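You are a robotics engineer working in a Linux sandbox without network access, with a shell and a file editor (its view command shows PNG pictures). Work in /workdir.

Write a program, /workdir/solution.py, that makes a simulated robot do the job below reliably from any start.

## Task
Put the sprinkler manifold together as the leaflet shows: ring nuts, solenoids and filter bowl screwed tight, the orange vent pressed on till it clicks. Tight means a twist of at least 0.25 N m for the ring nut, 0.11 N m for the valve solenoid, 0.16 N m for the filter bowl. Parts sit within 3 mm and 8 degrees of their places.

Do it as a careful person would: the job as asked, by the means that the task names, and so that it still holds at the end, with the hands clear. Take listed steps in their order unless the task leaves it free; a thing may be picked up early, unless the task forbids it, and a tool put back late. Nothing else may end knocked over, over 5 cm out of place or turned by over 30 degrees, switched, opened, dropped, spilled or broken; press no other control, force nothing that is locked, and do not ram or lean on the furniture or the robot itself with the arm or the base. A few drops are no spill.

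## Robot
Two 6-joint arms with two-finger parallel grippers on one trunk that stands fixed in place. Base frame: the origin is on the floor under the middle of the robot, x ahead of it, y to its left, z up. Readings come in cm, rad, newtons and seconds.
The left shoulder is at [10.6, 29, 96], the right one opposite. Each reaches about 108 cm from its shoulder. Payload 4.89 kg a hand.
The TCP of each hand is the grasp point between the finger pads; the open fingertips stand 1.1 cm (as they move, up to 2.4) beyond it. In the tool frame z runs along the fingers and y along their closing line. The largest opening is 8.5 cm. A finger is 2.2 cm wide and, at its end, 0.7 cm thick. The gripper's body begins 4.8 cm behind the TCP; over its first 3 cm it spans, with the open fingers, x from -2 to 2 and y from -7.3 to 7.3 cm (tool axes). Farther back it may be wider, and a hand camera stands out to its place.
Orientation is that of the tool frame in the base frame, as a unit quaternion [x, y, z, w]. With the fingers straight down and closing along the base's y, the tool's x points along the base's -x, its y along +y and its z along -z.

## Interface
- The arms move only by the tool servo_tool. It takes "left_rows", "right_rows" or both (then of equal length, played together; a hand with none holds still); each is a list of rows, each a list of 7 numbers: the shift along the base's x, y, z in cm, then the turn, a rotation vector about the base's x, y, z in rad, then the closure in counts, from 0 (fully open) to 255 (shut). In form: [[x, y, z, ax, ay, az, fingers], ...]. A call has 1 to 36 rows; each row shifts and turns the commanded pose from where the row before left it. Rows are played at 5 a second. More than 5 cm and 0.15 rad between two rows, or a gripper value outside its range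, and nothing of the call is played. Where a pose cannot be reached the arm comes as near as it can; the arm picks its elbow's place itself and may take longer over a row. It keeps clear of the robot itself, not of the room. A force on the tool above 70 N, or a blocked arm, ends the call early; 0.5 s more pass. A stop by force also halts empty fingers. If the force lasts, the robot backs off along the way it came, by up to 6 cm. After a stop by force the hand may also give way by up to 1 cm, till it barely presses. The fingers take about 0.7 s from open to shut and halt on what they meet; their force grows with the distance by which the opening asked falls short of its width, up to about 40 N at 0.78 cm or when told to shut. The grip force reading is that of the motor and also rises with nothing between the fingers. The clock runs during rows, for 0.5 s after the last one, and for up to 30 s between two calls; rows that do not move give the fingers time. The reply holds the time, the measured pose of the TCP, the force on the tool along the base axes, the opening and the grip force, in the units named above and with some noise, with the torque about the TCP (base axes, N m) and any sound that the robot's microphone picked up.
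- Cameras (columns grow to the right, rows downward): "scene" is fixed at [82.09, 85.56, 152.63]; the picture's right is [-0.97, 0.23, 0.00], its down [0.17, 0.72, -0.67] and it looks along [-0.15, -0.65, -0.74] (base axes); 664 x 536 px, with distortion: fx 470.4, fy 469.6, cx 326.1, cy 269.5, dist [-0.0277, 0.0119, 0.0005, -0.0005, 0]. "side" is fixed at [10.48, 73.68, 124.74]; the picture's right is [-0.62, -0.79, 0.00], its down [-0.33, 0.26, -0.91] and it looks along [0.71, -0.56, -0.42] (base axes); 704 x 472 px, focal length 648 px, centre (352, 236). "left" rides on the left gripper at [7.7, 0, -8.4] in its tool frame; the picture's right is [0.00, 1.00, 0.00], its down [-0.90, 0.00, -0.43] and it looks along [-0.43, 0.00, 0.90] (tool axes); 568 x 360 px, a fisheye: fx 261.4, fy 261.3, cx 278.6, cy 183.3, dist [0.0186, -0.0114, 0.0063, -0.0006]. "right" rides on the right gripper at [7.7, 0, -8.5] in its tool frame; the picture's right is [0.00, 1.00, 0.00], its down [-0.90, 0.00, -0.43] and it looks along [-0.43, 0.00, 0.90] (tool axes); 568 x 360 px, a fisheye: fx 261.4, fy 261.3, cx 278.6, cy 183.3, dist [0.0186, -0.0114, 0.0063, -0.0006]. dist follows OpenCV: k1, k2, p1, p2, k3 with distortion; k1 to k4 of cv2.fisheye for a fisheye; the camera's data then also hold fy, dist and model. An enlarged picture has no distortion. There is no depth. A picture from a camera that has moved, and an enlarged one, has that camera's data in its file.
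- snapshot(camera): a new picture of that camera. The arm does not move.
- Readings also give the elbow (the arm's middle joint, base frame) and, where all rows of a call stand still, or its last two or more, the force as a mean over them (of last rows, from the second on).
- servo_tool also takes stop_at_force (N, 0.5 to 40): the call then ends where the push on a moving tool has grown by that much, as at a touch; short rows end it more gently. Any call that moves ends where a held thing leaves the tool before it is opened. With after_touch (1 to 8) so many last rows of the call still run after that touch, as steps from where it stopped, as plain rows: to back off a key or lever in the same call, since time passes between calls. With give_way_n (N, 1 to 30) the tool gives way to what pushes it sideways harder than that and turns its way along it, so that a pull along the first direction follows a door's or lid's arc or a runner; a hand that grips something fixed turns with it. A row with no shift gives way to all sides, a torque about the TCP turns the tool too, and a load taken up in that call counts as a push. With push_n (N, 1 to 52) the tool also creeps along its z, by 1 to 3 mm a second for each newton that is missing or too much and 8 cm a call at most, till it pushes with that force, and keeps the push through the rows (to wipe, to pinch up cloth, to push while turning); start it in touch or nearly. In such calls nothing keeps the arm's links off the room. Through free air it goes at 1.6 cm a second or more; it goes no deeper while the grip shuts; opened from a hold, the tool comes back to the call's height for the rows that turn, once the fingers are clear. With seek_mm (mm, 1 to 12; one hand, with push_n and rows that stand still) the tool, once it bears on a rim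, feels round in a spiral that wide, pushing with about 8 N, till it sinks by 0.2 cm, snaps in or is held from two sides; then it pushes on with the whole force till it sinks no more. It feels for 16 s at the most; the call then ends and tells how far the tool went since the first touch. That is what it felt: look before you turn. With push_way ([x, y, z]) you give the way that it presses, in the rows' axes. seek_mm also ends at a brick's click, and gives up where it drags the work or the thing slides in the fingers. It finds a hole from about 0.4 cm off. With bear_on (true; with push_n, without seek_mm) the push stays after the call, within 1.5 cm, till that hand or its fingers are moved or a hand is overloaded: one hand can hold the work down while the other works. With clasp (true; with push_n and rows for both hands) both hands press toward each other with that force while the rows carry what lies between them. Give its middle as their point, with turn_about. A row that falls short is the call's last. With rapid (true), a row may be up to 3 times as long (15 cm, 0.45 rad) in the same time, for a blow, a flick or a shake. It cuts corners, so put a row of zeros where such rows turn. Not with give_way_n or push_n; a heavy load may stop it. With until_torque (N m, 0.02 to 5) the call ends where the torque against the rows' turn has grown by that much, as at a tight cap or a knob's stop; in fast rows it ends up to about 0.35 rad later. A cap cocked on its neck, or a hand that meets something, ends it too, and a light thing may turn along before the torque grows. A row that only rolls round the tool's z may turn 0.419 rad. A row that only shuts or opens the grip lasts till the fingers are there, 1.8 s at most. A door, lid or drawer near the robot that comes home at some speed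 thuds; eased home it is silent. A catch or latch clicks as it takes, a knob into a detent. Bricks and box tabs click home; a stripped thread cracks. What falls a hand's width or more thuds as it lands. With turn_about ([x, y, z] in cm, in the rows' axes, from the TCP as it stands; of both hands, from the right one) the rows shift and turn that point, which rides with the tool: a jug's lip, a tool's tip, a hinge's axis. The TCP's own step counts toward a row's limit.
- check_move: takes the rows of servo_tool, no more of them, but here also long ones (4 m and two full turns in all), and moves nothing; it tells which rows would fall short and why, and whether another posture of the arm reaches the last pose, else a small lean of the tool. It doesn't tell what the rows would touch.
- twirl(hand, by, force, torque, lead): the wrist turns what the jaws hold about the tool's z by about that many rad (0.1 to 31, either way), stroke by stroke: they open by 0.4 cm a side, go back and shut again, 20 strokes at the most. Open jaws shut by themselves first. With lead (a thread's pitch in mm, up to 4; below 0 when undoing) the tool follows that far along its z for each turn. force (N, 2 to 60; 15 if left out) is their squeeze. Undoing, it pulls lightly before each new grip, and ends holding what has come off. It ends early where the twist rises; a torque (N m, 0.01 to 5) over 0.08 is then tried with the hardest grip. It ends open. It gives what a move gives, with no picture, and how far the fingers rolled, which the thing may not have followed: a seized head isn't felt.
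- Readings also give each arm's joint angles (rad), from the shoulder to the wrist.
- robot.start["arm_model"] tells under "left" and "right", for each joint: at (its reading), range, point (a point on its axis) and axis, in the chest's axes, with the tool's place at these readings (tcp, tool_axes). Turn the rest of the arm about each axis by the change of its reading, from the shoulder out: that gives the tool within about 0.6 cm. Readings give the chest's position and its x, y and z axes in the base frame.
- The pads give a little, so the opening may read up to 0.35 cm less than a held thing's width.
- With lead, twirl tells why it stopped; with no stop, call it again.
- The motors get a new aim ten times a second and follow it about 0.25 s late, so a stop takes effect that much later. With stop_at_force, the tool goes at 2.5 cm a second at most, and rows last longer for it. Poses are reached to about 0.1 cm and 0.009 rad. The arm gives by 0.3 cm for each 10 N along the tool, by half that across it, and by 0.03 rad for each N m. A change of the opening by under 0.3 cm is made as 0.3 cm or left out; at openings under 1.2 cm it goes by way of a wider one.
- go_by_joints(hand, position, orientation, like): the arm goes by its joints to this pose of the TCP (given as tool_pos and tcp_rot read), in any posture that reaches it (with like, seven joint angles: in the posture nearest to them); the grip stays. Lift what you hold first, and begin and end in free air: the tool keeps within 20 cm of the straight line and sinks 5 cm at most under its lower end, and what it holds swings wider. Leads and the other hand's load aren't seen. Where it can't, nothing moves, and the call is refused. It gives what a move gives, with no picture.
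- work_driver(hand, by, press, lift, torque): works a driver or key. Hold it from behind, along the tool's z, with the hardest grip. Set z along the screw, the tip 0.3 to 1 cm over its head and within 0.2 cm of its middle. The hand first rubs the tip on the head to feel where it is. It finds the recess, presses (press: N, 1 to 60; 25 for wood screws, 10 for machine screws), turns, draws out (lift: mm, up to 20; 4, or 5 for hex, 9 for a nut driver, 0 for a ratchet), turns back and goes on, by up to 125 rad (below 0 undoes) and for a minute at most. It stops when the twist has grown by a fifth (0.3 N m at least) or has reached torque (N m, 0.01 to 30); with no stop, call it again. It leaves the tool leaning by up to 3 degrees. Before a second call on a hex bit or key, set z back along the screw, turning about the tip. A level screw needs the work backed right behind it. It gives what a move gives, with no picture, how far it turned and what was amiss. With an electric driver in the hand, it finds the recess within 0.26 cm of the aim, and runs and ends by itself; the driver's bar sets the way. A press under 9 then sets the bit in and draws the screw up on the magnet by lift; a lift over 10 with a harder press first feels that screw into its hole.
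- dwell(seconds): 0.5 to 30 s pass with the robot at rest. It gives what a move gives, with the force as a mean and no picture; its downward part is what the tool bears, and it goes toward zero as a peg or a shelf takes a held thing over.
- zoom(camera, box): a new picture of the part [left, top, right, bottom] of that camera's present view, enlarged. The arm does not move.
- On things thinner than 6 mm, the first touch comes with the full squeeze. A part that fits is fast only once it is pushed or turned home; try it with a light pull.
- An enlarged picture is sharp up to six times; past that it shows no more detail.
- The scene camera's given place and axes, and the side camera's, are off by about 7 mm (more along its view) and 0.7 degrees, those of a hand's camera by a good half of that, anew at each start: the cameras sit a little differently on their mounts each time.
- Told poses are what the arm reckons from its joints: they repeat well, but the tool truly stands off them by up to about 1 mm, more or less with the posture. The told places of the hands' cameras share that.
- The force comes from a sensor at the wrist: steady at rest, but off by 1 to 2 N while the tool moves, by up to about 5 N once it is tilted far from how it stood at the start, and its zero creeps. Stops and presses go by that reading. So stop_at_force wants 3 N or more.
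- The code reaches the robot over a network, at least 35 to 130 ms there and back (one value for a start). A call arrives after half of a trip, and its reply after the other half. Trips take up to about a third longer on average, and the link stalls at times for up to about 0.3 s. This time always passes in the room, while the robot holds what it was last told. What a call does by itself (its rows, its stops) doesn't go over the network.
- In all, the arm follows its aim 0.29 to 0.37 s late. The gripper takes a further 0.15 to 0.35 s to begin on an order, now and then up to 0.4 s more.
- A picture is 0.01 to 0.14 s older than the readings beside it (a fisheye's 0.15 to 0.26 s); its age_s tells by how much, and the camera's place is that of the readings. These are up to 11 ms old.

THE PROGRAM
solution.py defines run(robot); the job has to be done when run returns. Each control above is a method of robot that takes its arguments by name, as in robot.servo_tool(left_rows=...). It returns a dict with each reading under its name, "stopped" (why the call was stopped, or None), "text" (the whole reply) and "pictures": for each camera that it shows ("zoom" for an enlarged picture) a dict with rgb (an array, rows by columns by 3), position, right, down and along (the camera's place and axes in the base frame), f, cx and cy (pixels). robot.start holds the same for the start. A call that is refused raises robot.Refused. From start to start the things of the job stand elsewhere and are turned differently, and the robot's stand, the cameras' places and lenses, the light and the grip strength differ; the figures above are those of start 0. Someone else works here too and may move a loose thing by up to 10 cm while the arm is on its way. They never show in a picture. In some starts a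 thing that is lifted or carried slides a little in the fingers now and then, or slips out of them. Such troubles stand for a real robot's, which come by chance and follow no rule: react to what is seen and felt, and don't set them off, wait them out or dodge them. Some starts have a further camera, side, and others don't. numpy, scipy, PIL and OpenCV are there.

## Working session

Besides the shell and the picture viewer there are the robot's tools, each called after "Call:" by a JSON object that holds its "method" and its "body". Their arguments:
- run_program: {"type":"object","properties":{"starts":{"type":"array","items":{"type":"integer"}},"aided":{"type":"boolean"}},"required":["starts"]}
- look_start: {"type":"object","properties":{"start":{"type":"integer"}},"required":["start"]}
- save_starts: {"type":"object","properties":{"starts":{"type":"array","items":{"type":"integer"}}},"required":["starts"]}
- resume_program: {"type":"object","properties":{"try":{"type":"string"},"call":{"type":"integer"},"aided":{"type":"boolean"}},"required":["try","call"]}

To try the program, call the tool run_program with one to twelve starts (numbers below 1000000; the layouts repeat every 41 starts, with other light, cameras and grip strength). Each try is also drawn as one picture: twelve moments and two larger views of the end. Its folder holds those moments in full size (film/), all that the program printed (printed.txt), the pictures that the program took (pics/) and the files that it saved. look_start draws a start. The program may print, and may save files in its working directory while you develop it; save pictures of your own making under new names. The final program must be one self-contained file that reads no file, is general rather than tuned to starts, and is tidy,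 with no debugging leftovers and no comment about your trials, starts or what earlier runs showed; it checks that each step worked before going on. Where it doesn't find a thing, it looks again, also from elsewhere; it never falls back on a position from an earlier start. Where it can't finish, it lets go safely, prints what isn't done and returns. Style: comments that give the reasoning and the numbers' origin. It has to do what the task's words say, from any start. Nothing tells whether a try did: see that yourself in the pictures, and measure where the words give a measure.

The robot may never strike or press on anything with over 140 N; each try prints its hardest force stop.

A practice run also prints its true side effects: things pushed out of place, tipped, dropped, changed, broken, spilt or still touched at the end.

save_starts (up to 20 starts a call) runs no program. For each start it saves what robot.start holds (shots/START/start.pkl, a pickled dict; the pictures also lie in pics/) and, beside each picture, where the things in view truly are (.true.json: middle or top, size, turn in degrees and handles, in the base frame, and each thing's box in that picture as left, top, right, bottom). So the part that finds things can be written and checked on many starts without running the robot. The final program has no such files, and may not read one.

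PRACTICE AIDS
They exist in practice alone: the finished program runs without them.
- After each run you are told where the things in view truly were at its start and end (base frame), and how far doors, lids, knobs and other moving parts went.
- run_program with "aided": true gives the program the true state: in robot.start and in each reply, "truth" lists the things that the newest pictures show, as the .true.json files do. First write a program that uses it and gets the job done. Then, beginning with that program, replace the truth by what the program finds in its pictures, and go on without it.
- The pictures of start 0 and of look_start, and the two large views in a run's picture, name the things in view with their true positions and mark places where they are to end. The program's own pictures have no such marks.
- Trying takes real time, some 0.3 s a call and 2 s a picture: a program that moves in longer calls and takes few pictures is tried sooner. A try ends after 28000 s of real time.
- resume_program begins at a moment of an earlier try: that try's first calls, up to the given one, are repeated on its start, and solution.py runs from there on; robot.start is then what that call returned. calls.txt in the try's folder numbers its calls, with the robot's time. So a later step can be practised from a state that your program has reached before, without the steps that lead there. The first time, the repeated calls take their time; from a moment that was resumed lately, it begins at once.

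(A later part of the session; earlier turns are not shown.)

```bash
cd /workdir; cat src/f_job.py
```

```text
# ---------------------------------------------------------------- the job

class Job:
    def __init__(self, robot):
        self.bench = Bench()
        self.left, self.right = self.arms = [Arm(robot, side, self.bench) for side in ("left", "right")]
        self.random = np.random.default_rng(0)
        self.setbacks = 0      # since the last part was finished
        self.urgency = 1       # grows each time that the present part is set down, lest that go on for ever
        self.fastened = False  # whether the present part has been screwed or pressed since it was put on
        self.stale = False     # whether something may lie where the map does not have it
        self.blocked = []      # spots at which setting a part down has failed
        self.clarity = 0.0     # the share of the manifold's edges that the left camera can make out

    def missing(self, kind):
        return [seat for seat in kind.seats if (kind, seat) not in self.bench.fitted]

    def use(self, arm):
        """One arm works at a time."""
        (self.right if arm is self.left else self.left).park()
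        return arm

    # ---- finding things

    def wide_views(self, shift):
        return [view for arm in (self.right, self.left) for view in self.use(arm).survey(shift)]

    def look_over(self, shift):
        """Maps the workplace, and learns from the manifold how each hand's camera truly sits."""
        bench, views = self.bench, self.wide_views(shift)
        if bench.find_manifold(views) < 0.4:   # most of its marks have their colour where it stands
            raise Setback("the manifold is not to be seen")
        bench.find_leaflet(views)
        for view in views:
            bench.hide_leaflet(view)
        bench.map_fixtures(views)
        bench.fixed = np.maximum(bench.fixed, (bench.level + 8) * (bench.fixed > 0))   # parts may stand anywhere
        bench.update()
        bench.origin, bench.yaw, self.clarity = self.calibrate(self.left)
        bench.level = bench.origin[2]
        self.calibrate(self.right)
        bench.map_fixtures(views)
        bench.update()
        bench.find_parts(views, LEAFLET_ORDER, self.random)

    def calibrate(self, arm):
        """Fits the manifold's pose, the tool's error and the camera's turn; returns that pose and its match."""
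        def pose(x, view):
            return x[:3], spin(x[3]), camera.error_with(x[4:7], x[7:])

        camera, views = arm.camera, self.use(arm).look_round(self.bench.origin + 3 * UP, 14)
        start = np.r_[self.bench.trim_manifold(views), np.zeros(6)]
        spread = np.array([1, 1, 0.5, 0.1] + [0.1] * 3 + [0.007] * 3)   # the last six as the robot's data say
        best, best_quality = start, 0
        for attempt in range(10):
            first = start + 0.2 * bool(attempt) * spread * self.random.normal(size=10)
            x, quality = fit_edges(MANIFOLD_BODY, pose, start, spread, views,
                                   (0.7, 0.5, 0.4, 0.3, 0.2, 0.12, 0.1), 0.4, first=first)
            if quality > best_quality:
                best, best_quality = x, quality
            if best_quality > 0.5:
                break
        if best_quality < 0.3:
            raise Setback("the manifold's outline does not show clearly enough")
        camera.error = camera.error_with(best[4:7], best[7:])
        camera.tool_error = best[4:7].clip(-0.16, 0.16)   # it is about 1 mm; more would be the pictures' error
        arm.aim = arm.at, arm.axes
        return best[:3], best[3], best_quality

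    def follow_manifold(self, views, covers=()):
        """The manifold stands loose, so its place is renewed from each picture that shows it."""
        origin, yaw, quality = self.bench.fit_manifold(views, covers)
        if quality < 0.75 * self.clarity:   # at a wrong place it is under 0.7 of that, at the right one over 0.85
            raise Setback("the manifold is not where it was")
        self.bench.origin, self.bench.yaw = origin, yaw
        self.bench.update()

    def search(self, kind, shift):
        """Looks over the bench again; returns guesses at where parts of this kind are."""
        bench, views = self.bench, self.wide_views(shift)
        for view in views:
            bench.hide_leaflet(view)
        own = [view for view in views if view.camera is self.left.camera]   # the two arms differ by a mm or two
        try:
            self.follow_manifold(own)
        except Setback:
            bench.find_manifold(views)
            self.follow_manifold(own)
        bench.find_parts(views, list(filter(self.missing, LEAFLET_ORDER)), self.random)
        self.stale = False
        # One that has fallen onto the manifold comes first, as it may be in the next one's way.
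        seated = [bench.seated(kind, seat, kind.rest) for seat in self.missing(kind)]
        loose, strays = [part for part in bench.loose if part.kind is kind], bench.strays(kind, views, self.random)
        return seated + (strays + loose if len(loose) < len(seated) else loose + strays)

    def examine(self, guess, arm):
        """Measures a part's pose from close by. Returns None, and forgets it, if it is not there."""
        bench, kind = self.bench, guess.kind
        on_manifold = bench.over_manifold(guess.middle, 1.0)
        views = self.use(arm).look_closely(guess.middle, kind.size + (4.5 if on_manifold else 2.2))
        bench.loose = [other for other in bench.loose if other is not guess]
        covers, guesses = [], [guess]
        if on_manifold:
            self.follow_manifold(views, [guess.solid])
            covers = bench.covers()
            guesses += [bench.seated(kind, seat, height) for seat in self.missing(kind)
                        for height in {kind.rest, kind.home}
                        if np.linalg.norm(bench.on_manifold([*seat, 0])[:2] - guess.middle[:2]) < 3]
        by_colour = search_colours(kind, views, guess.middle, ALL_WAYS, 0.8, 0.45, bench.unrest, self.random)
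        guesses += by_colour + bench.standing(kind, views, by_colour[0].middle)
        part, edges, colours = best_pose(guesses, views, bench.unrest, covers)
        if kind.either_way_up and part.axis[2] < 0:
            part.axis = -part.axis
        # Nothing that it could lean on is thinner than 0.3 cm, so a smaller lean is the fit's error.
        if angle_between(part.axis, UP) * 2 * kind.radius < 0.3:
            part.axis = UP
        # Bits of the manifold pass for a grey or black part with up to 0.43 of its edges.
        found = ((edges > 0.48 or edges + colours > 1.2 or not bench.over_manifold(part.middle))
                 and edges > 0.3 and edges + colours > 0.6 and bench.open[bench.cell(part.middle)] > 0
                 and bench.unrest(kind, part.middle[None], part.axis[None]) < 0.5 and not bench.within_manifold(part)
                 and not any(other is kind and overlap(part, bench.seated(kind, seat, kind.home))
                             for other, seat in bench.fitted))
        if found:
            bench.loose = [part] + [other for other in bench.loose if not overlap(part, other)]
        bench.update()
        return part if found else None

    def find(self, kind):
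        """The next part of this kind, and the arm that has measured it."""
        # If the first is gone it is a hazard in an unknown place, so the search comes at once.
        known = [] if self.stale else [part for part in self.bench.loose if part.kind is kind][:1]
        searches = (self.search(kind, shift) for shift in self.random.permutation([0, 5, -5]))
        for guess in itertools.chain(known, itertools.chain.from_iterable(searches)):
            arm = self.arm_for(guess)
            part = self.examine(guess, arm)
            if part:
                return part, arm
        self.setbacks += 3   # one more such round is of use, many are not
        raise Setback(f"no {kind.name} is to be seen")

    def arm_for(self, part):
        if self.bench.over_manifold(part.middle):
            return self.left
        grasp = self.plan(part, self.arms)
        return grasp.arm if grasp else min(self.arms, key=lambda arm: np.linalg.norm(arm.base - part.middle))

    # ---- planning

    def staging_spots(self, part):
        """A dozen good places for a part, all where the left hand can take it from above."""
        spots, costs = self.bench.spots(part.kind.radius)
        costs = costs + 0.012 * np.linalg.norm(spots - part.middle, axis=1) + self.shake(len(costs))
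        above = spots + [0.7, 0, part.kind.height + 6]   # where the next grip would begin, with some reserve
        costs += self.left.strain(above, hand_axes(self.left.heading(spots), 0 * costs))
        for place in self.blocked:
            costs += 3 * (np.linalg.norm(spots - place, axis=1) < 8)
        chosen = []
        for i in np.argsort(costs)[:np.isfinite(costs).sum()]:
            if len(chosen) < 12 and all(np.linalg.norm(spots[i] - spots[j]) > 5 for j in chosen):
                chosen.append(i)
        return spots[chosen], costs[chosen]

    def shake(self, shape):
        """Chance added to costs after setbacks, so that the same thing is not tried for ever."""
        return self.random.uniform(0, 0.5 * min(self.setbacks, 4), shape)

    def plan(self, part, arms, for_seat=True):
        """The best grasp: one that serves to fit the part if there is any, else one to set it down."""
        best, least, ways = None, np.inf, ways_to_hold(part.kind)
        with self.bench.without(part):
            if for_seat and self.left in arms:
                straight = [way for way in ways if way[2].axis[2] < -0.95]
                for cost, (_, width, held), at, axes in grasps(self.left, part, straight, self.shake):
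                    cost += 1.5 * abs(held.axis[0])
                    if cost < least:
                        cost += seat_poses(self.left, held, width, self.missing(part.kind)[0])[2].min()
                    if cost < least:
                        best, least = Grasp(self.left, at, axes, width, held, True), cost
                if least < 3 + self.setbacks:   # no way with a second grip would be much cheaper
                    return best
            spots, costs = self.staging_spots(part)
            for arm in arms:
                for cost, (_, width, held), at, axes in grasps(arm, part, ways, self.shake):
                    # The 1.5 stands for the second grip that this will take.
                    rest, place, _ = setting_down(arm, held, width, spots, costs, self.urgency, least - cost - 1.5)
                    if place is not None:
                        best, least = Grasp(arm, at, axes, width, held, False), cost + 1.5 + rest
            for arm in arms if best is None else []:
                pinches = ways + ways_to_pinch(part.kind)
                for cost, (_, width, held), at, axes in grasps(arm, part, pinches, self.shake, SCANT):
                    if cost < least:
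                        best, least = Grasp(arm, at, axes, width, held, False, rough=True), cost
        return best

    # ---- handling

    def confirm(self, arm, part):
        """A last look, from just before the grip, that a part is still where it was measured."""
        views = [arm.look(part.middle, part.kind.size + 1)]
        covers = self.bench.covers() if self.bench.over_manifold(part.middle, 1.0) else []
        seen, edges = fit_part(part, views, (0.1, 0.1, 0.1, 0.05, 0.05), covers=covers)
        match = edges + max(colour_quality(seen, views), -0.15)   # glare on its top can wash the colour out
        if match < 0.45 or np.linalg.norm(seen.middle - part.middle) > 0.5:
            raise Setback(f"the {part.kind.name} is not where it was")

    def reach(self, arm, at, axes, width, part=None, spare=SPARE):
        """Brings the open fingers round a thing."""
        arm.width = width
        self.use(arm).grip(width + spare)
        arm.travel(at - APPROACH * axes[:, 2], axes, still=3)
        if part:
            self.confirm(arm, part)
        if arm.glide(at, step=0.3, still=2, stop_at_force=5) and np.linalg.norm(arm.at - at) > 0.3:
            arm.let_go(spare)
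            raise Setback("the fingers met something on their way")

    def pick_up(self, part, grasp):
        arm = grasp.arm
        self.reach(arm, grasp.at, grasp.axes, grasp.width, part, SCANT if grasp.rough else SPARE)
        if grasp.rough:
            arm.grip(0)
            arm.width = max(arm.gap, 0.3)
        arm.squeeze()
        self.bench.loose.remove(part)
        self.bench.update()
        arm.load = grasp.held
        arm.expect_free(arm.glide(arm.aim[0] + 2 * UP, step=0.4, still=3, stop_at_force=10))
        arm.measure_load()

    def hover(self, arm, goal, on_manifold):
        """Trims the hand's pose till the held part is seen to be at `goal()`."""
        for _ in range(4):
            view = arm.measure_load()
            held = arm.load.carried(arm.at, arm.axes)
            if on_manifold:
                self.follow_manifold([view, arm.look(goal().middle - 2 * UP, 10)], [held.solid])
            lean = np.cross(held.axis, goal().axis)
            axes = turn(unit(lean) * angle_between(held.axis, goal().axis)) @ arm.axes
            at = goal().middle - axes @ arm.load.middle
            if np.linalg.norm(lean) > 0.3 or not np.isfinite(arm.strain(at[None], axes[None])[0]):
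                raise Setback("the part has turned in the fingers")
            # A sideways correction this small comes out true, so it needs no further look.
            close = np.linalg.norm((at - arm.at)[:2]) < 0.3 and np.linalg.norm(lean) < 0.06
            arm.expect_free(arm.glide(at, axes, 0.5, 0 if close else 3, stop_at_force=8))
            if close:
                return

    def set_down(self, arm):
        """Stands the held part on a free spot, or lays it there."""
        spots, costs = self.staging_spots(arm.load.carried(arm.at, arm.axes))
        _, at, axes = setting_down(arm, arm.load, arm.width, spots, costs, self.urgency)
        if at is None:
            raise Setback("no place to set the part down")
        self.blocked.append(at)
        goal = arm.load.carried(at + 1.3 * UP, axes)
        arm.travel(at + 1.3 * UP, axes, still=3)
        if goal.axis[2] > 0.99:
            self.hover(arm, lambda: goal, False)
        arm.lower(2)
        self.blocked.clear()
        self.urgency += 1
        self.bench.loose.insert(0, arm.load.carried(arm.at, arm.axes))
        self.bench.update()
        arm.let_go()

    def put_on(self, kind):
        """Lowers the part that the left hand holds onto its seat, and lets go."""
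        arm, bench, seat = self.left, self.bench, self.missing(kind)[0]

        def short():
            return arm.load.carried(arm.at, arm.axes).middle[2] - bench.seated(kind, seat, kind.rest).middle[2]

        for _ in range(3):
            at, axes, costs = seat_poses(arm, arm.load, arm.width, seat)
            # The grip was chosen to have room; if it is a hair off, the fingers may brush the seat.
            costs = np.minimum(costs, 3 + hindrance(arm, at + 0.3 * UP, axes, arm.width, 0, arm.load))
            if not np.isfinite(costs.min()):
                raise Setback("the part cannot be put on as it is held")
            best = (costs + self.shake(len(costs))).argmin()
            above = arm.raised(at[best], axes[best], at[best, 2] + kind.rim + SLIDE - kind.home)[0]
            arm.travel(above, axes[best], still=3)
            self.hover(arm, lambda: bench.seated(kind, seat, kind.rim + 1.2), True)
            arm.lower(short() + 0.4)
            # A steady push gets it past a chamfer. The spiral comes second, as it may drag the manifold.
            for way in ({"still": 8}, {"still": 4, "seek_mm": 3}):
                if short() > (kind.ledge - kind.rest) / 2:
                    arm.glide(arm.at, push_n=6, push_way=[0, 0, -1], **way)
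                    arm.expect_free(None)
            if bench.disturbed:
                raise Setback("something was heard to fall")
            if short() < (kind.ledge - kind.rest) * 0.65:
                bench.loose.insert(0, bench.seated(kind, seat, kind.rest))
                bench.update()
                arm.let_go(SCANT)
                return
            arm.expect_free(arm.glide(arm.at + (kind.rim + 1.2 - kind.rest - short()) * UP, step=0.4))
        raise Setback(f"the {kind.name} does not go onto its seat")

    def above_seat(self, part, seat, hold, width, depth):
        """The best pose, fingers straight down, for a part's own height `hold` when it is home."""
        with self.bench.without(part):
            at, axes, costs = seat_poses(self.left, held_part(part.kind, hold, width, depth), width, seat)
        costs += self.left.strain(at, axes @ spin(1.8))   # the wrist needs room to tighten
        if not np.isfinite(costs.min()):
            raise Setback("the seat cannot be got at")
        best = (costs + self.shake(len(costs))).argmin()
        return at[best], axes[best]

    def screw(self, part, seat, cocked):
        """Runs a thread down and tightens it. One that has jammed short of home is first undone."""
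        arm, kind = self.left, part.kind
        hold, width = kind.holds[0]
        at, axes = self.above_seat(part, seat, hold, width, 0.9)
        self.reach(arm, at + (kind.rest - kind.home) * UP, axes, width, part)
        arm.squeeze()
        arm.glide(arm.at - 0.1 * UP)
        if cocked:
            arm.call("twirl", hand=arm.side, by=-13, force=30, lead=-kind.pitch)
        # The threads have two turns (12.6 rad). The quick strokes stop short of tight, as they stop late.
        arm.call("twirl", hand=arm.side, by=15, force=15, torque=0.8 * kind.tight, lead=kind.pitch)
        arm.let_go()

        self.reach(arm, at, axes, width)
        zero = arm.twist(readings=4)
        arm.squeeze()
        # Pressing on it with 40 N for each N m keeps the manifold from turning along; the arm gives 0.03 cm a N.
        arm.glide(arm.aim[0] - 0.03 * 40 * kind.tight * UP, step=0.15)
        # The twist is read at rest, where the sensor is steady, and is taken beyond what is asked by
        # several times a reading's error. Its peak counts: it ebbs as the manifold creeps on the bench.
        twist = 0
        for _ in range(30):
            arm.glide(arm.aim[0], arm.aim[1] @ spin(0.05 if twist < kind.tight else 0.03), still=2)
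            twist = max(twist, arm.twist() - zero)
            if twist > 1.3 * kind.tight + 0.05:
                break
        arm.let_go()
        if twist < kind.tight + 0.06:
            raise Setback(f"the {kind.name} turns and does not get tight")

    def press(self, part, seat):
        """Presses the vent home with the shut fingertips."""
        arm, kind = self.left, part.kind
        at, axes = self.above_seat(part, seat, kind.height, 0, 0)
        self.use(arm).grip(0)
        above = at + (part.middle[2] - self.bench.seated(kind, seat, kind.home).middle[2] + 0.7) * UP
        arm.travel(above, axes, still=3)
        self.confirm(arm, part)
        for force in (26, 38):   # push fits take up to 30 N
            if not arm.clicked:
                arm.glide(at - 1.5 * UP, step=0.08, stop_at_force=force)
                arm.glide(above)
        if not arm.clicked:
            raise Setback(f"the {kind.name} does not click")

    def beyond_reach(self):
        """How far the farthest free seat is past where the left hand can work straight from above."""
        seats = self.bench.on_manifold([(*seat, 17) for kind in LEAFLET_ORDER for seat in self.missing(kind)])
        return max(np.linalg.norm(self.left.raised(seat, FINGERS_DOWN, 0)[0] - seat) for seat in seats)

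    def draw_nearer(self):
        """Slides the manifold toward the robot by its main pipe."""
        arm, options = self.left, []
        for (point, width), yaw in itertools.product(PIPE_HOLDS, self.bench.yaw + np.array([0, np.pi])):
            at, axes = self.bench.on_manifold(point) + (fingertip(width) - 0.6) * UP, hand_axes(yaw, 0)
            options.append((hindrance(arm, at[None], axes[None], width)[0] + self.shake(1)[0], at, axes, width))
        cost, at, axes, width = min(options, key=lambda option: option[0])
        if not np.isfinite(cost):
            raise Setback("the manifold is out of reach")
        self.reach(arm, at, axes, width)
        arm.squeeze()
        start = arm.at
        arm.glide(start - [self.beyond_reach() + 2, 0, 0], step=0.3, stop_at_force=25)
        self.bench.origin = self.bench.origin + (arm.at - start) * [1, 1, 0]
        self.bench.update()
        self.stale = True   # it may have pushed things aside
        arm.let_go()

    # ---- the steps

    def seat_under(self, part):
        """The free seat that a part stands on, if any, and how far it is above its final height.

        The bounds are the task's: 3 mm, and a little under 8 degrees.
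        """
        for seat in self.missing(part.kind):
            off = part.middle - self.bench.seated(part.kind, seat, part.kind.home).middle
            if np.hypot(*off[:2]) < 0.3 and off[2] < part.kind.rest - part.kind.home + 0.3 and part.axis[2] > 0.992:
                return seat, off[2]
        return None, None

    def neighbours(self, part, room):
        """The loose parts that are within about this room of a part."""
        return [other for other in self.bench.loose if other is not part
                and np.linalg.norm(other.skin[::20, None] - part.skin[::20], axis=2).min() < room]

    def put_aside(self, guess, arm):
        """Stands a part that is in the way on a free spot; returns whether that could be done."""
        part = self.examine(guess, arm)
        grasp = part and self.plan(part, [arm], for_seat=False)
        if grasp:
            self.pick_up(part, grasp)
            self.set_down(arm)
        return bool(grasp)

    def make_room(self, part, arm):
        """For a part that cannot be gripped: moves a neighbour that is in the way, or else the part itself."""
        for other in self.neighbours(part, 4.5):
            with self.bench.without(other):
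                helps = self.plan(part, [arm])
            if helps and self.put_aside(other, arm):
                return
        with self.bench.without(part):
            cost, at, axes, shift = dragging(arm, part, self.shake)
        if not np.isfinite(cost):
            raise Setback(f"there is no way to get at the {part.kind.name}")
        self.use(arm).grip(0)
        arm.travel(at + UP, axes)
        arm.lower(1.5)
        arm.glide(arm.aim[0], still=4, push_n=6, push_way=[0, 0, -1])
        arm.glide(arm.aim[0] + shift, step=0.2, push_n=6, push_way=[0, 0, -1])
        arm.glide(arm.aim[0] - APPROACH * axes[:, 2], step=0.8)
        part.middle = part.middle + shift
        self.setbacks += 1

    def move(self, part, arm):
        """Takes a part to its seat, or to where that can be done from."""
        # One that a finger might brush off a board is stood up first, which it would have to be anyway.
        if any(self.bench.perched(other) and self.put_aside(other, arm) for other in self.neighbours(part, 2.5)):
            return
        # Nothing is covered up while it is in doubt.
        kind, grasp = part.kind, self.plan(part, [arm], for_seat=not self.bench.disturbed)
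        if grasp is None:
            self.make_room(part, arm)
            return
        self.pick_up(part, grasp)
        if grasp.for_seat:
            self.left.clicked = False
            self.put_on(kind)
        else:
            self.set_down(arm)

    def empty(self, arm):
        """Frees a hand that a setback has left holding something."""
        if arm.load:
            self.set_down(arm)
        elif arm.closure == 255 and arm.gap > 0.3:
            arm.let_go()

    def accept(self, part, seat):
        self.bench.loose.remove(part)
        self.bench.fitted.append((part.kind, seat))
        self.bench.update()
        self.fastened = False

    def recheck(self):
        """Sees whether the parts that nothing holds on their seats as yet are still there."""
        bench = self.bench
        for seat, kind in {seat: kind for kind, seat in bench.fitted}.items():   # the topmost on each
            if kind.rest == kind.home:
                bench.fitted.remove((kind, seat))
                part = self.examine(bench.seated(kind, seat, kind.home), self.left)
                if part and self.seat_under(part)[0] == seat:
                    self.accept(part, seat)
                else:
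                    self.stale = True
        bench.disturbed = False

    def advance(self, kind):
        """Looks at the next part of this kind, and takes the step that its state calls for."""
        for arm in self.arms:
            self.empty(arm)
        part, arm = self.find(kind)
        seat, above = self.seat_under(part)
        if self.bench.disturbed and not self.bench.over_manifold(part.middle):   # there it might hide a seat
            self.recheck()
        elif self.beyond_reach():
            self.draw_nearer()
        elif seat is None:
            self.fastened = False
            self.move(part, arm)
        elif kind.rest == kind.home or (self.fastened and above < 0.28):   # loose threads stand 0.4 higher
            self.accept(part, seat)
        elif kind.pitch:
            self.screw(part, seat, cocked=self.fastened)
            self.fastened = True
        else:
            self.press(part, seat)
            self.fastened = True

    def fit_one_more(self):
        """Goes on till one more part than now is fitted; returns whether that was achieved."""
        self.setbacks, self.urgency, count = 0, 1, len(self.bench.fitted)
        for _ in range(36):   # a part takes up to five steps if nothing goes wrong, and a mishap adds three
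            kind = next(filter(self.missing, LEAFLET_ORDER))
            try:
                self.advance(kind)
            except MISHAPS as setback:
                print(f"{kind.name}: {setback}")
                self.setbacks += 1
                self.stale = self.bench.disturbed = True
            if len(self.bench.fitted) > count or self.setbacks > 14:
                break
        return len(self.bench.fitted) > count

    def assemble(self):
        for shift in (0, 6, -6):
            try:
                self.look_over(shift)
            except MISHAPS as setback:
                print(setback)
            else:
                # The leaflet's order is binding, so a part that cannot be fitted ends the work.
                return all(self.fit_one_more() for kind in LEAFLET_ORDER for _ in kind.seats)
        return False

    def finish(self):
        """Leaves both hands empty and clear of the bench."""
        for arm in self.arms * 3:
            try:
                self.empty(arm)
                arm.park()
            except MISHAPS as setback:
                print(setback)


def run(robot):
    job = Job(robot)
    done = job.assemble()
    job.finish()
    undone = [kind.name for kind in LEAFLET_ORDER for _ in job.missing(kind)]
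    print("The manifold is put together." if done else f"Not fitted: {', '.join(undone)}.")
```

```bash
cd /workdir; cat src/c_bench.py
```

```text
# ---------------------------------------------------------------- the bench and what is on it

def disc(radius):
    size = 2 * round(radius / Bench.CELL) + 1
    return cv2.getStructuringElement(cv2.MORPH_ELLIPSE, (size, size))


class Bench:
    """What is known of the workplace, and a height map of it to keep the hands clear."""

    CELL = 0.2
    LOW, HIGH = np.array([36.0, -60.0]), np.array([126.0, 94.0])   # all that the arms reach of it
    BOARD, HOLDER = 1.2, 2.1   # heights of the parts boards, and of the pegs and rings on them

    def __init__(self):
        self.level = 74.0   # a workbench's height, till it is measured
        self.cells = np.dstack(np.meshgrid(*map(np.arange, self.LOW, self.HIGH, [self.CELL] * 2), indexing="ij"))
        self.fixed = np.full(self.cells.shape[:2], self.level + 12, np.float32)   # unseen, so keep high
        self.boards = np.zeros(self.fixed.shape, bool)
        self.bare = np.zeros(self.fixed.shape, bool)     # where the pictures show nothing but wood
        self.open = np.zeros(self.fixed.shape)   # how far it is to the leaflet, the rag or an edge
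        self.origin, self.yaw = None, 0.0                 # of the manifold
        self.leaflet = None                               # the middle of its foot, and its axes
        self.fitted = []                                  # (kind, seat) of what is on it
        self.loose = []
        self.disturbed = False                            # whether something may have been knocked off its seat
        self.update()

    def cell(self, points):
        index = ((points[..., :2] - self.LOW) / self.CELL + 0.5).clip(0, np.array(self.fixed.shape) - 1)
        index = index.astype(np.int32)
        return index[..., 0], index[..., 1]

    def on_manifold(self, points):
        return np.asarray(points) @ spin(self.yaw).T + self.origin

    def over_manifold(self, points, margin=0.0):
        local = (points[..., :2] - self.origin[:2]) @ spin(self.yaw)[:2, :2]
        return (np.abs(local) < BASE_SIZE[:2] / 2 + margin).all(-1)

    def seated(self, kind, seat, height):
        """Such a part upright on its seat, with its underside at this height."""
        return Part(kind, self.on_manifold([*seat, height + kind.height / 2]), UP)

    def manifold_solids(self):
        return MANIFOLD_BODY + [Lathe(kind.outline, (*seat, kind.home)) for kind, seat in self.fitted]

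    def covers(self):
        """The manifold's solids in the base frame."""
        return [Lathe(solid.outline, self.on_manifold(solid.at), spin(self.yaw) @ solid.axes[:, 2])
                for solid in self.manifold_solids()]

    @contextlib.contextmanager
    def without(self, part):
        """Leaves a part out of the height map for a while."""
        loose, self.loose = self.loose, [other for other in self.loose if other is not part]
        self.update()
        yield
        self.loose = loose
        self.update()

    def update(self):
        """Draws the height map anew, in three copies that make things wider by different margins."""
        manifold = np.zeros_like(self.fixed)
        if self.origin is not None:
            manifold[self.over_manifold(self.cells)] = self.origin[2] + BASE_SIZE[2]
            skin = self.on_manifold(np.vstack([solid.skin for solid in self.manifold_solids()]))
            np.maximum.at(manifold, self.cell(skin), skin[:, 2])
        heights = np.maximum(self.fixed, manifold)
        # A part rests no higher than on `bears` and no lower than on `floor`.
        self.bears = cv2.dilate(heights, disc(0.6))
        self.floor = cv2.erode(np.maximum(np.float32(self.level + self.BOARD * self.boards), manifold), disc(0.6))
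        for part in self.loose:
            np.maximum.at(heights, self.cell(part.skin), part.skin[:, 2])
        self.heights = heights
        self.near, self.roomy, self.wide = (cv2.dilate(heights, disc(margin)) for margin in (0.2, 0.8, 2.4))

    def unrest(self, kind, middles, axes):
        """A penalty for poses that float or sink into something; small ones for the unusual."""
        points = carried(kind.hoops, middles, frame(axes))
        off = np.maximum(self.headroom(points, self.bears), -self.headroom(points, self.floor))
        return 0.4 * np.maximum(off - 0.15, 0) + 0.03 * (axes[:, 2] < -0.8) + 0.06 * (axes[:, 2] < 0.9995)

    def standing(self, kind, views, near):
        """Where, within 2.4 cm of this place, the edges best fit a part on its foot and one on its head."""
        places = near[:2] + np.array([(0, 0), *itertools.product(np.arange(-2.4, 2.5, 0.12), repeat=2)])
        middles = np.c_[places, self.floor[self.cell(places)] + kind.height / 2]
        supports = (edge_support([kind.solid], middles, np.tile(frame(axis), (len(middles), 1, 1)), views, 0.15)
                    for axis in (UP, -UP))
        return [Part(kind, middles[support.argmax()], axis) for support, axis in zip(supports, (UP, -UP))]

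    def perched(self, part):
        """Whether a part lies on its side at a board's edge, from where a touch would set it rolling far."""
        lowest, step = self.fixed[self.cell(part.middle + 1.5 * circle(8))].min(), self.level + self.BOARD / 2
        return abs(part.axis[2]) < 0.5 and lowest < step < part.middle[2] - part.kind.radius

    def within_manifold(self, part):
        """Whether a part would lie in the manifold's body: its clamps and bends can look like parts."""
        points = (part.skin[::7] - self.origin) @ spin(self.yaw)
        return np.mean(np.min([solid.distance(points) for solid in MANIFOLD_BODY], 0) < -0.25) > 0.15

    def headroom(self, points, heights):
        """How far the lowest of each set of points is above the height map."""
        return (points[..., 2] - heights[self.cell(points)]).min(-1, initial=np.inf)

    def commonest_tone(self, views):
        """The tone of the bench's wood: it covers most of the plane that lies before the robot."""
        plane = np.array(list(itertools.product(np.arange(62, 100, 0.5), np.arange(-35, 65, 0.5), [self.level])))
        samples = []
        for view in views:
            rows, columns = view.pick(view.project(plane))
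            samples.append(view.tones[:, rows, columns].T[view.clear[rows, columns]])
        samples = np.vstack(samples)
        tone = np.median(samples, 0)
        for width in (0.1, 0.07, 0.05, 0.05):
            tone = np.median(samples[np.linalg.norm((samples - tone)[:, :2], axis=1) < width], 0)
        return tone

    def pixels(self, view, height):
        """Where a picture shows each cell of a level plane."""
        return view.pick(view.project(np.dstack([self.cells, np.full(self.fixed.shape, height)])))

    def plan(self, views, colour, height):
        """A colour's match on a level plane, as a map; the mean of the views that show each cell."""
        total, count = 0, 0
        for view in views:
            pixels = self.pixels(view, height)
            total, count = total + view.match(colour)[pixels], count + view.clear[pixels]
        return np.float32(total / np.maximum(count, 1)), count > 0

    def find_manifold(self, views):
        """Tries every place and turn for the colours of its marks; returns how well they match."""
        terms = []
        for weight, (colour, marks) in zip((0.55, 0.15, 0.15, 0.15), MANIFOLD_MARKS.items()):
            for kind, seat in self.fitted:
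                marks = marks[np.linalg.norm(marks[:, :2] - seat, axis=1) > kind.radius]
            match, _ = self.plan(views, colour, self.level + marks[:, 2].mean())
            terms.append((weight, marks, cv2.blur(match, (5, 5))))
        # Only places with some black within the base's width (15 cm, 75 cells) are worth trying.
        black = cv2.blur(np.maximum(terms[0][2], 0), (75, 75))[::4, ::4]
        places = self.cells[::4, ::4][black > 0.04]
        best = -1.0
        for yaw in np.radians(np.arange(0, 360, 4)) if len(places) else []:
            scores = sum(weight * match[self.cell(places[:, None] + (marks @ spin(yaw).T)[:, :2])].mean(1)
                         for weight, marks, match in terms)
            if scores.max() > best:
                best, self.origin, self.yaw = scores.max(), np.r_[places[scores.argmax()], self.level], yaw
        return best

    def trim_manifold(self, views, covers=()):
        """The place and turn, within 1.6 cm and 6 degrees of the known ones, at which its edges fit best."""
        shifts = np.arange(-8, 9) * 0.2
        steps = np.array([(0, 0, 0, 0), *itertools.product(shifts, shifts, [0], np.radians(np.arange(-6, 7)))])
        poses = np.r_[self.origin, self.yaw] + steps
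        return poses[edge_support(self.manifold_solids(), poses[:, :3], spin(poses[:, 3]), views, 0.5, covers).argmax()]

    def fit_manifold(self, views, covers=()):
        """Measures the manifold's pose anew; returns it, and the share of its edges that were met."""
        def pose(x, view):
            return x[:3], spin(x[3]), view.camera.error

        x, quality = fit_edges(self.manifold_solids(), pose, np.r_[self.origin, self.yaw], (0.5, 0.5, 0.05, 0.05),
                               views, (0.3, 0.2, 0.12, 0.08), 0.25, covers, self.trim_manifold(views, covers))
        return x[:3], x[3], quality

    def map_fixtures(self, views):
        """Enters the bench's front edge, the boards with their holders, and the larger clutter."""
        def without_specks(mask, radius):
            return cv2.morphologyEx(np.uint8(mask), cv2.MORPH_OPEN, disc(radius))

        wood, seen = self.plan(views, "wood", self.level)
        self.fixed[:] = self.level
        brown = self.plan(views, "board", self.level + self.BOARD)[0]
        boards = self.find_boards(brown)
        pale = without_specks(self.plan(views, "wood", self.level + self.HOLDER)[0] > 0, 0.2)
        holders = cv2.morphologyEx(pale & cv2.erode(boards, disc(2)), cv2.MORPH_CLOSE, disc(1))
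        self.boards = boards > 0
        self.bare = without_specks(np.where(self.boards, brown, wood) <= 0, 0.6) == 0
        self.fixed[self.boards] += self.BOARD
        self.fixed[holders > 0] = self.level + self.HOLDER

        # No part is 7 cm across, so any larger patch that is not wood is clutter. Its height is
        # not seen; a heap that rises 2 in 1 from its outline covers the rag, which is 14 cm high.
        clutter = without_specks((wood <= 0) & (boards == 0) & ~self.over_manifold(self.cells, 0.5), 3.5)
        clutter[:, :20] = clutter[:, -20:] = clutter[-60:] = 1   # the map's rim, which is badly seen
        clutter = cv2.morphologyEx(clutter, cv2.MORPH_CLOSE, disc(3))
        front = np.argmax((wood > 0).sum(1) > 0.5 * np.maximum(seen.sum(1), 100))
        clutter[:front] = 1
        self.open = cv2.distanceTransform(1 - clutter, cv2.DIST_L2, 5) * self.CELL
        clutter[:front] = 0
        self.fixed += np.minimum(2 * self.CELL * cv2.distanceTransform(clutter, cv2.DIST_L2, 5), 15)
        self.fixed[:max(front - round(2 / self.CELL), 0)] = 0

        foot, axes = self.leaflet
        behind, along = np.moveaxis((self.cells - foot[:2]) @ axes[:2, :2], -1, 0)
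        slope = ((behind + 0.7) / np.tan(LEAFLET_LEAN)).clip(0, LEAFLET_SIZE[1])
        under = (slope > 0) & (np.abs(along) < LEAFLET_SIZE[0] / 2 + 1.5)
        self.fixed[under] = self.level + slope[under]
        self.open[under] = 0

    def find_boards(self, brown):
        """A map of the two parts boards: rectangles with brown just inside and none just outside."""
        def outline(margin):
            corners = np.array([(1, 1), (1, -1), (-1, -1), (-1, 1)]) * (np.array(BOARD_SIZE) / 2 + margin)
            return np.linspace(corners, np.roll(corners, 1, 0), 16, endpoint=False).reshape(-1, 2)

        boards, filled = np.zeros(brown.shape, np.uint8), cv2.blur(brown, (110, 110))   # a board's width
        shifts = np.array(list(itertools.product(np.arange(-3, 3.1, self.CELL), repeat=2)))
        for _ in range(2):
            peak = np.unravel_index(filled.argmax(), filled.shape)
            if filled[peak] < 0:
                break
            places, best = self.cells[peak] + shifts[:, None], -np.inf
            for axes in spin(np.radians(np.arange(-30, 31)))[:, :2, :2]:
                scores = sum(-np.sign(margin) * brown[self.cell(places + outline(margin) @ axes.T)].mean(1)
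                             for margin in (-0.6, -0.15, 0.15, 0.6))
                if scores.max() > best:
                    best, corners = scores.max(), places[scores.argmax()] + outline(0)[:4] @ axes.T
            cv2.fillConvexPoly(boards, np.c_[self.cell(corners)[::-1]], 1)
            cv2.circle(filled, peak[::-1], 110, -1, -1)
        return boards

    def find_leaflet(self, views):
        """Finds the leaflet's foot: a straight line with paper behind it, and wood before and beside it."""
        wood, paper = (cv2.blur(self.plan(views, colour, self.level)[0], (3, 3)) for colour in ("wood", "grey"))
        half = LEAFLET_SIZE[0] / 2
        sheet = np.array(list(itertools.product((0.3, 0.6, 1.5, 3), np.linspace(0.5 - half, half - 0.5, 15))))
        around = np.array(list(itertools.product((-0.4, -1.2), np.linspace(-half, half, 15)))
                          + list(itertools.product((0, 0.5, 1), (-half - 2, -half - 1, half + 1, half + 2))))
        places = self.cells[::2, ::5][self.cells[::2, 0, 0] > self.origin[0] + 8, 30:-30].reshape(-1, 1, 2)
        best = -np.inf
        for axes in spin(np.radians(np.arange(-36, 37, 1.5))):
            scores = (wood[self.cell(places + around @ axes[:2, :2].T)].mean(1)
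                      + paper[self.cell(places + sheet @ axes[:2, :2].T)].mean(1))
            if scores.max() > best:
                best, self.leaflet = scores.max(), (np.r_[places[scores.argmax(), 0], self.level], axes)

    def hide_leaflet(self, view):
        """Its pictures of the parts must not be taken for parts."""
        foot, axes = self.leaflet
        half, top = LEAFLET_SIZE[0] / 2 + 1, LEAFLET_SIZE[1] * turn([0, LEAFLET_LEAN, 0])[:, 2]
        grid = [share * top + [-0.4, side, 0] for share in np.linspace(0, 1, 5) for side in (-half, 0, half)]
        view.hide(np.array(grid) @ axes.T + foot)

    def find_parts(self, views, kinds, random):
        """Enters the loose parts that wide pictures show beside the manifold, the surest first.

        Large kinds go first, lest a piece of one be taken for a small part.
        """
        found = []
        for kind in sorted(kinds, key=lambda kind: -kind.area):
            area = (self.open > 0.8) & ~self.over_manifold(self.cells)
            for part in (part for match, part in found if match > 1):
                area[self.cell(part.skin)] = False
            heights = np.arange(1, kind.height + self.BOARD, 1.4)
            found += self.sightings(kind, views, kind.paint[0][1], heights, area, len(kind.seats) + 4, random)
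        # Where two readings take up the same room, the one that explains more stands.
        kept = []
        for match, part in sorted(found, key=lambda entry: -entry[0] * entry[1].kind.area ** 0.3):
            if not self.over_manifold(part.middle) and not any(overlap(part, other) for _, other in kept):
                kept.append((match, part))
        self.loose = [part for _, part in sorted(kept, key=lambda entry: -entry[0])]
        self.update()

    def strays(self, kind, views, random):
        """Guesses at a part that has fallen onto the manifold, which has many of the parts' colours."""
        colour = next(colour for _, colour in kind.paint if colour != "black")
        area = self.over_manifold(self.cells, 0.5)
        found = self.sightings(kind, views, colour, np.arange(3, 9, 1.4), area, 12, random)
        fitted = [self.seated(other, seat, other.home) for other, seat in self.fitted if other is kind]
        return [part for _, part in sorted(found, key=lambda entry: -entry[0])
                if not self.within_manifold(part) and not any(overlap(part, other) for other in fitted)][:3]

    def sightings(self, kind, views, colour, heights, area, count, random):
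        """(match, part) for up to `count` places where all pictures agree on a small patch of this colour."""
        size, found = np.sqrt(kind.area) / self.CELL, []
        patches = [self.plan(views, colour, self.level + height)[0].clip(0, 1) * area for height in heights]
        responses = [cv2.GaussianBlur(patch, (0, 0), 0.3 * size) - cv2.GaussianBlur(patch, (0, 0), 0.9 * size)
                     for patch in patches]
        response, layer = np.max(responses, 0) * area, np.argmax(responses, 0)
        for _ in range(count):
            peak = np.unravel_index(response.argmax(), response.shape)
            near = np.r_[self.cells[peak], self.level + (heights[layer[peak]] + heights[0] + 1) / 2]
            showing = [view for view in views if view.clear[view.pick(view.project(near))]]
            if response[peak] > 0.05 and showing:
                part = search_colours(kind, showing, near, ALL_WAYS, 1.2, 0.45, self.unrest, random)[0]
                part, edges = fit_part(part, showing)
                match = edges + colour_quality(part, showing)   # 1 to 1.6 for most parts, 0.5 for a dark one
                if match > 0.45 and edges > 0.3 and self.open[self.cell(part.middle)] > 0.8:
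                    found.append((match, part))
            cv2.circle(response, peak[::-1], int(0.9 * size), 0, -1)
        return found

    def spots(self, radius):
        """Level, bare places for a thing of this radius, and a cost that falls with the room round them."""
        steps = cv2.morphologyEx(self.heights, cv2.MORPH_GRADIENT, disc(self.CELL)) > 0.3
        level = self.bare & ~steps & ~self.over_manifold(self.cells, 0.5)
        room = cv2.distanceTransform(np.uint8(level), cv2.DIST_L2, 5) * self.CELL - radius
        costs = 1.5 / room.clip(0.1, 4) + 0.12 * (13 - self.open).clip(0)
        good = ((room > 0.6) & (self.open > 5))[::5, ::5]
        return np.dstack([self.cells, self.heights])[::5, ::5][good], costs[::5, ::5][good]


def overlap(a, b):
    """Whether a good share of one part lies within the other's outer bounds."""
    def share(a, b):
        local = (a.skin[::7] - b.middle) @ frame(b.axis)
        return np.mean((np.hypot(local[:, 0], local[:, 1]) < b.kind.radius + 0.2)
                       & (np.abs(local[:, 2]) < b.kind.height / 2 + 0.2))

    return np.linalg.norm(a.middle - b.middle) < 7 and max(share(a, b), share(b, a)) > 0.3
```

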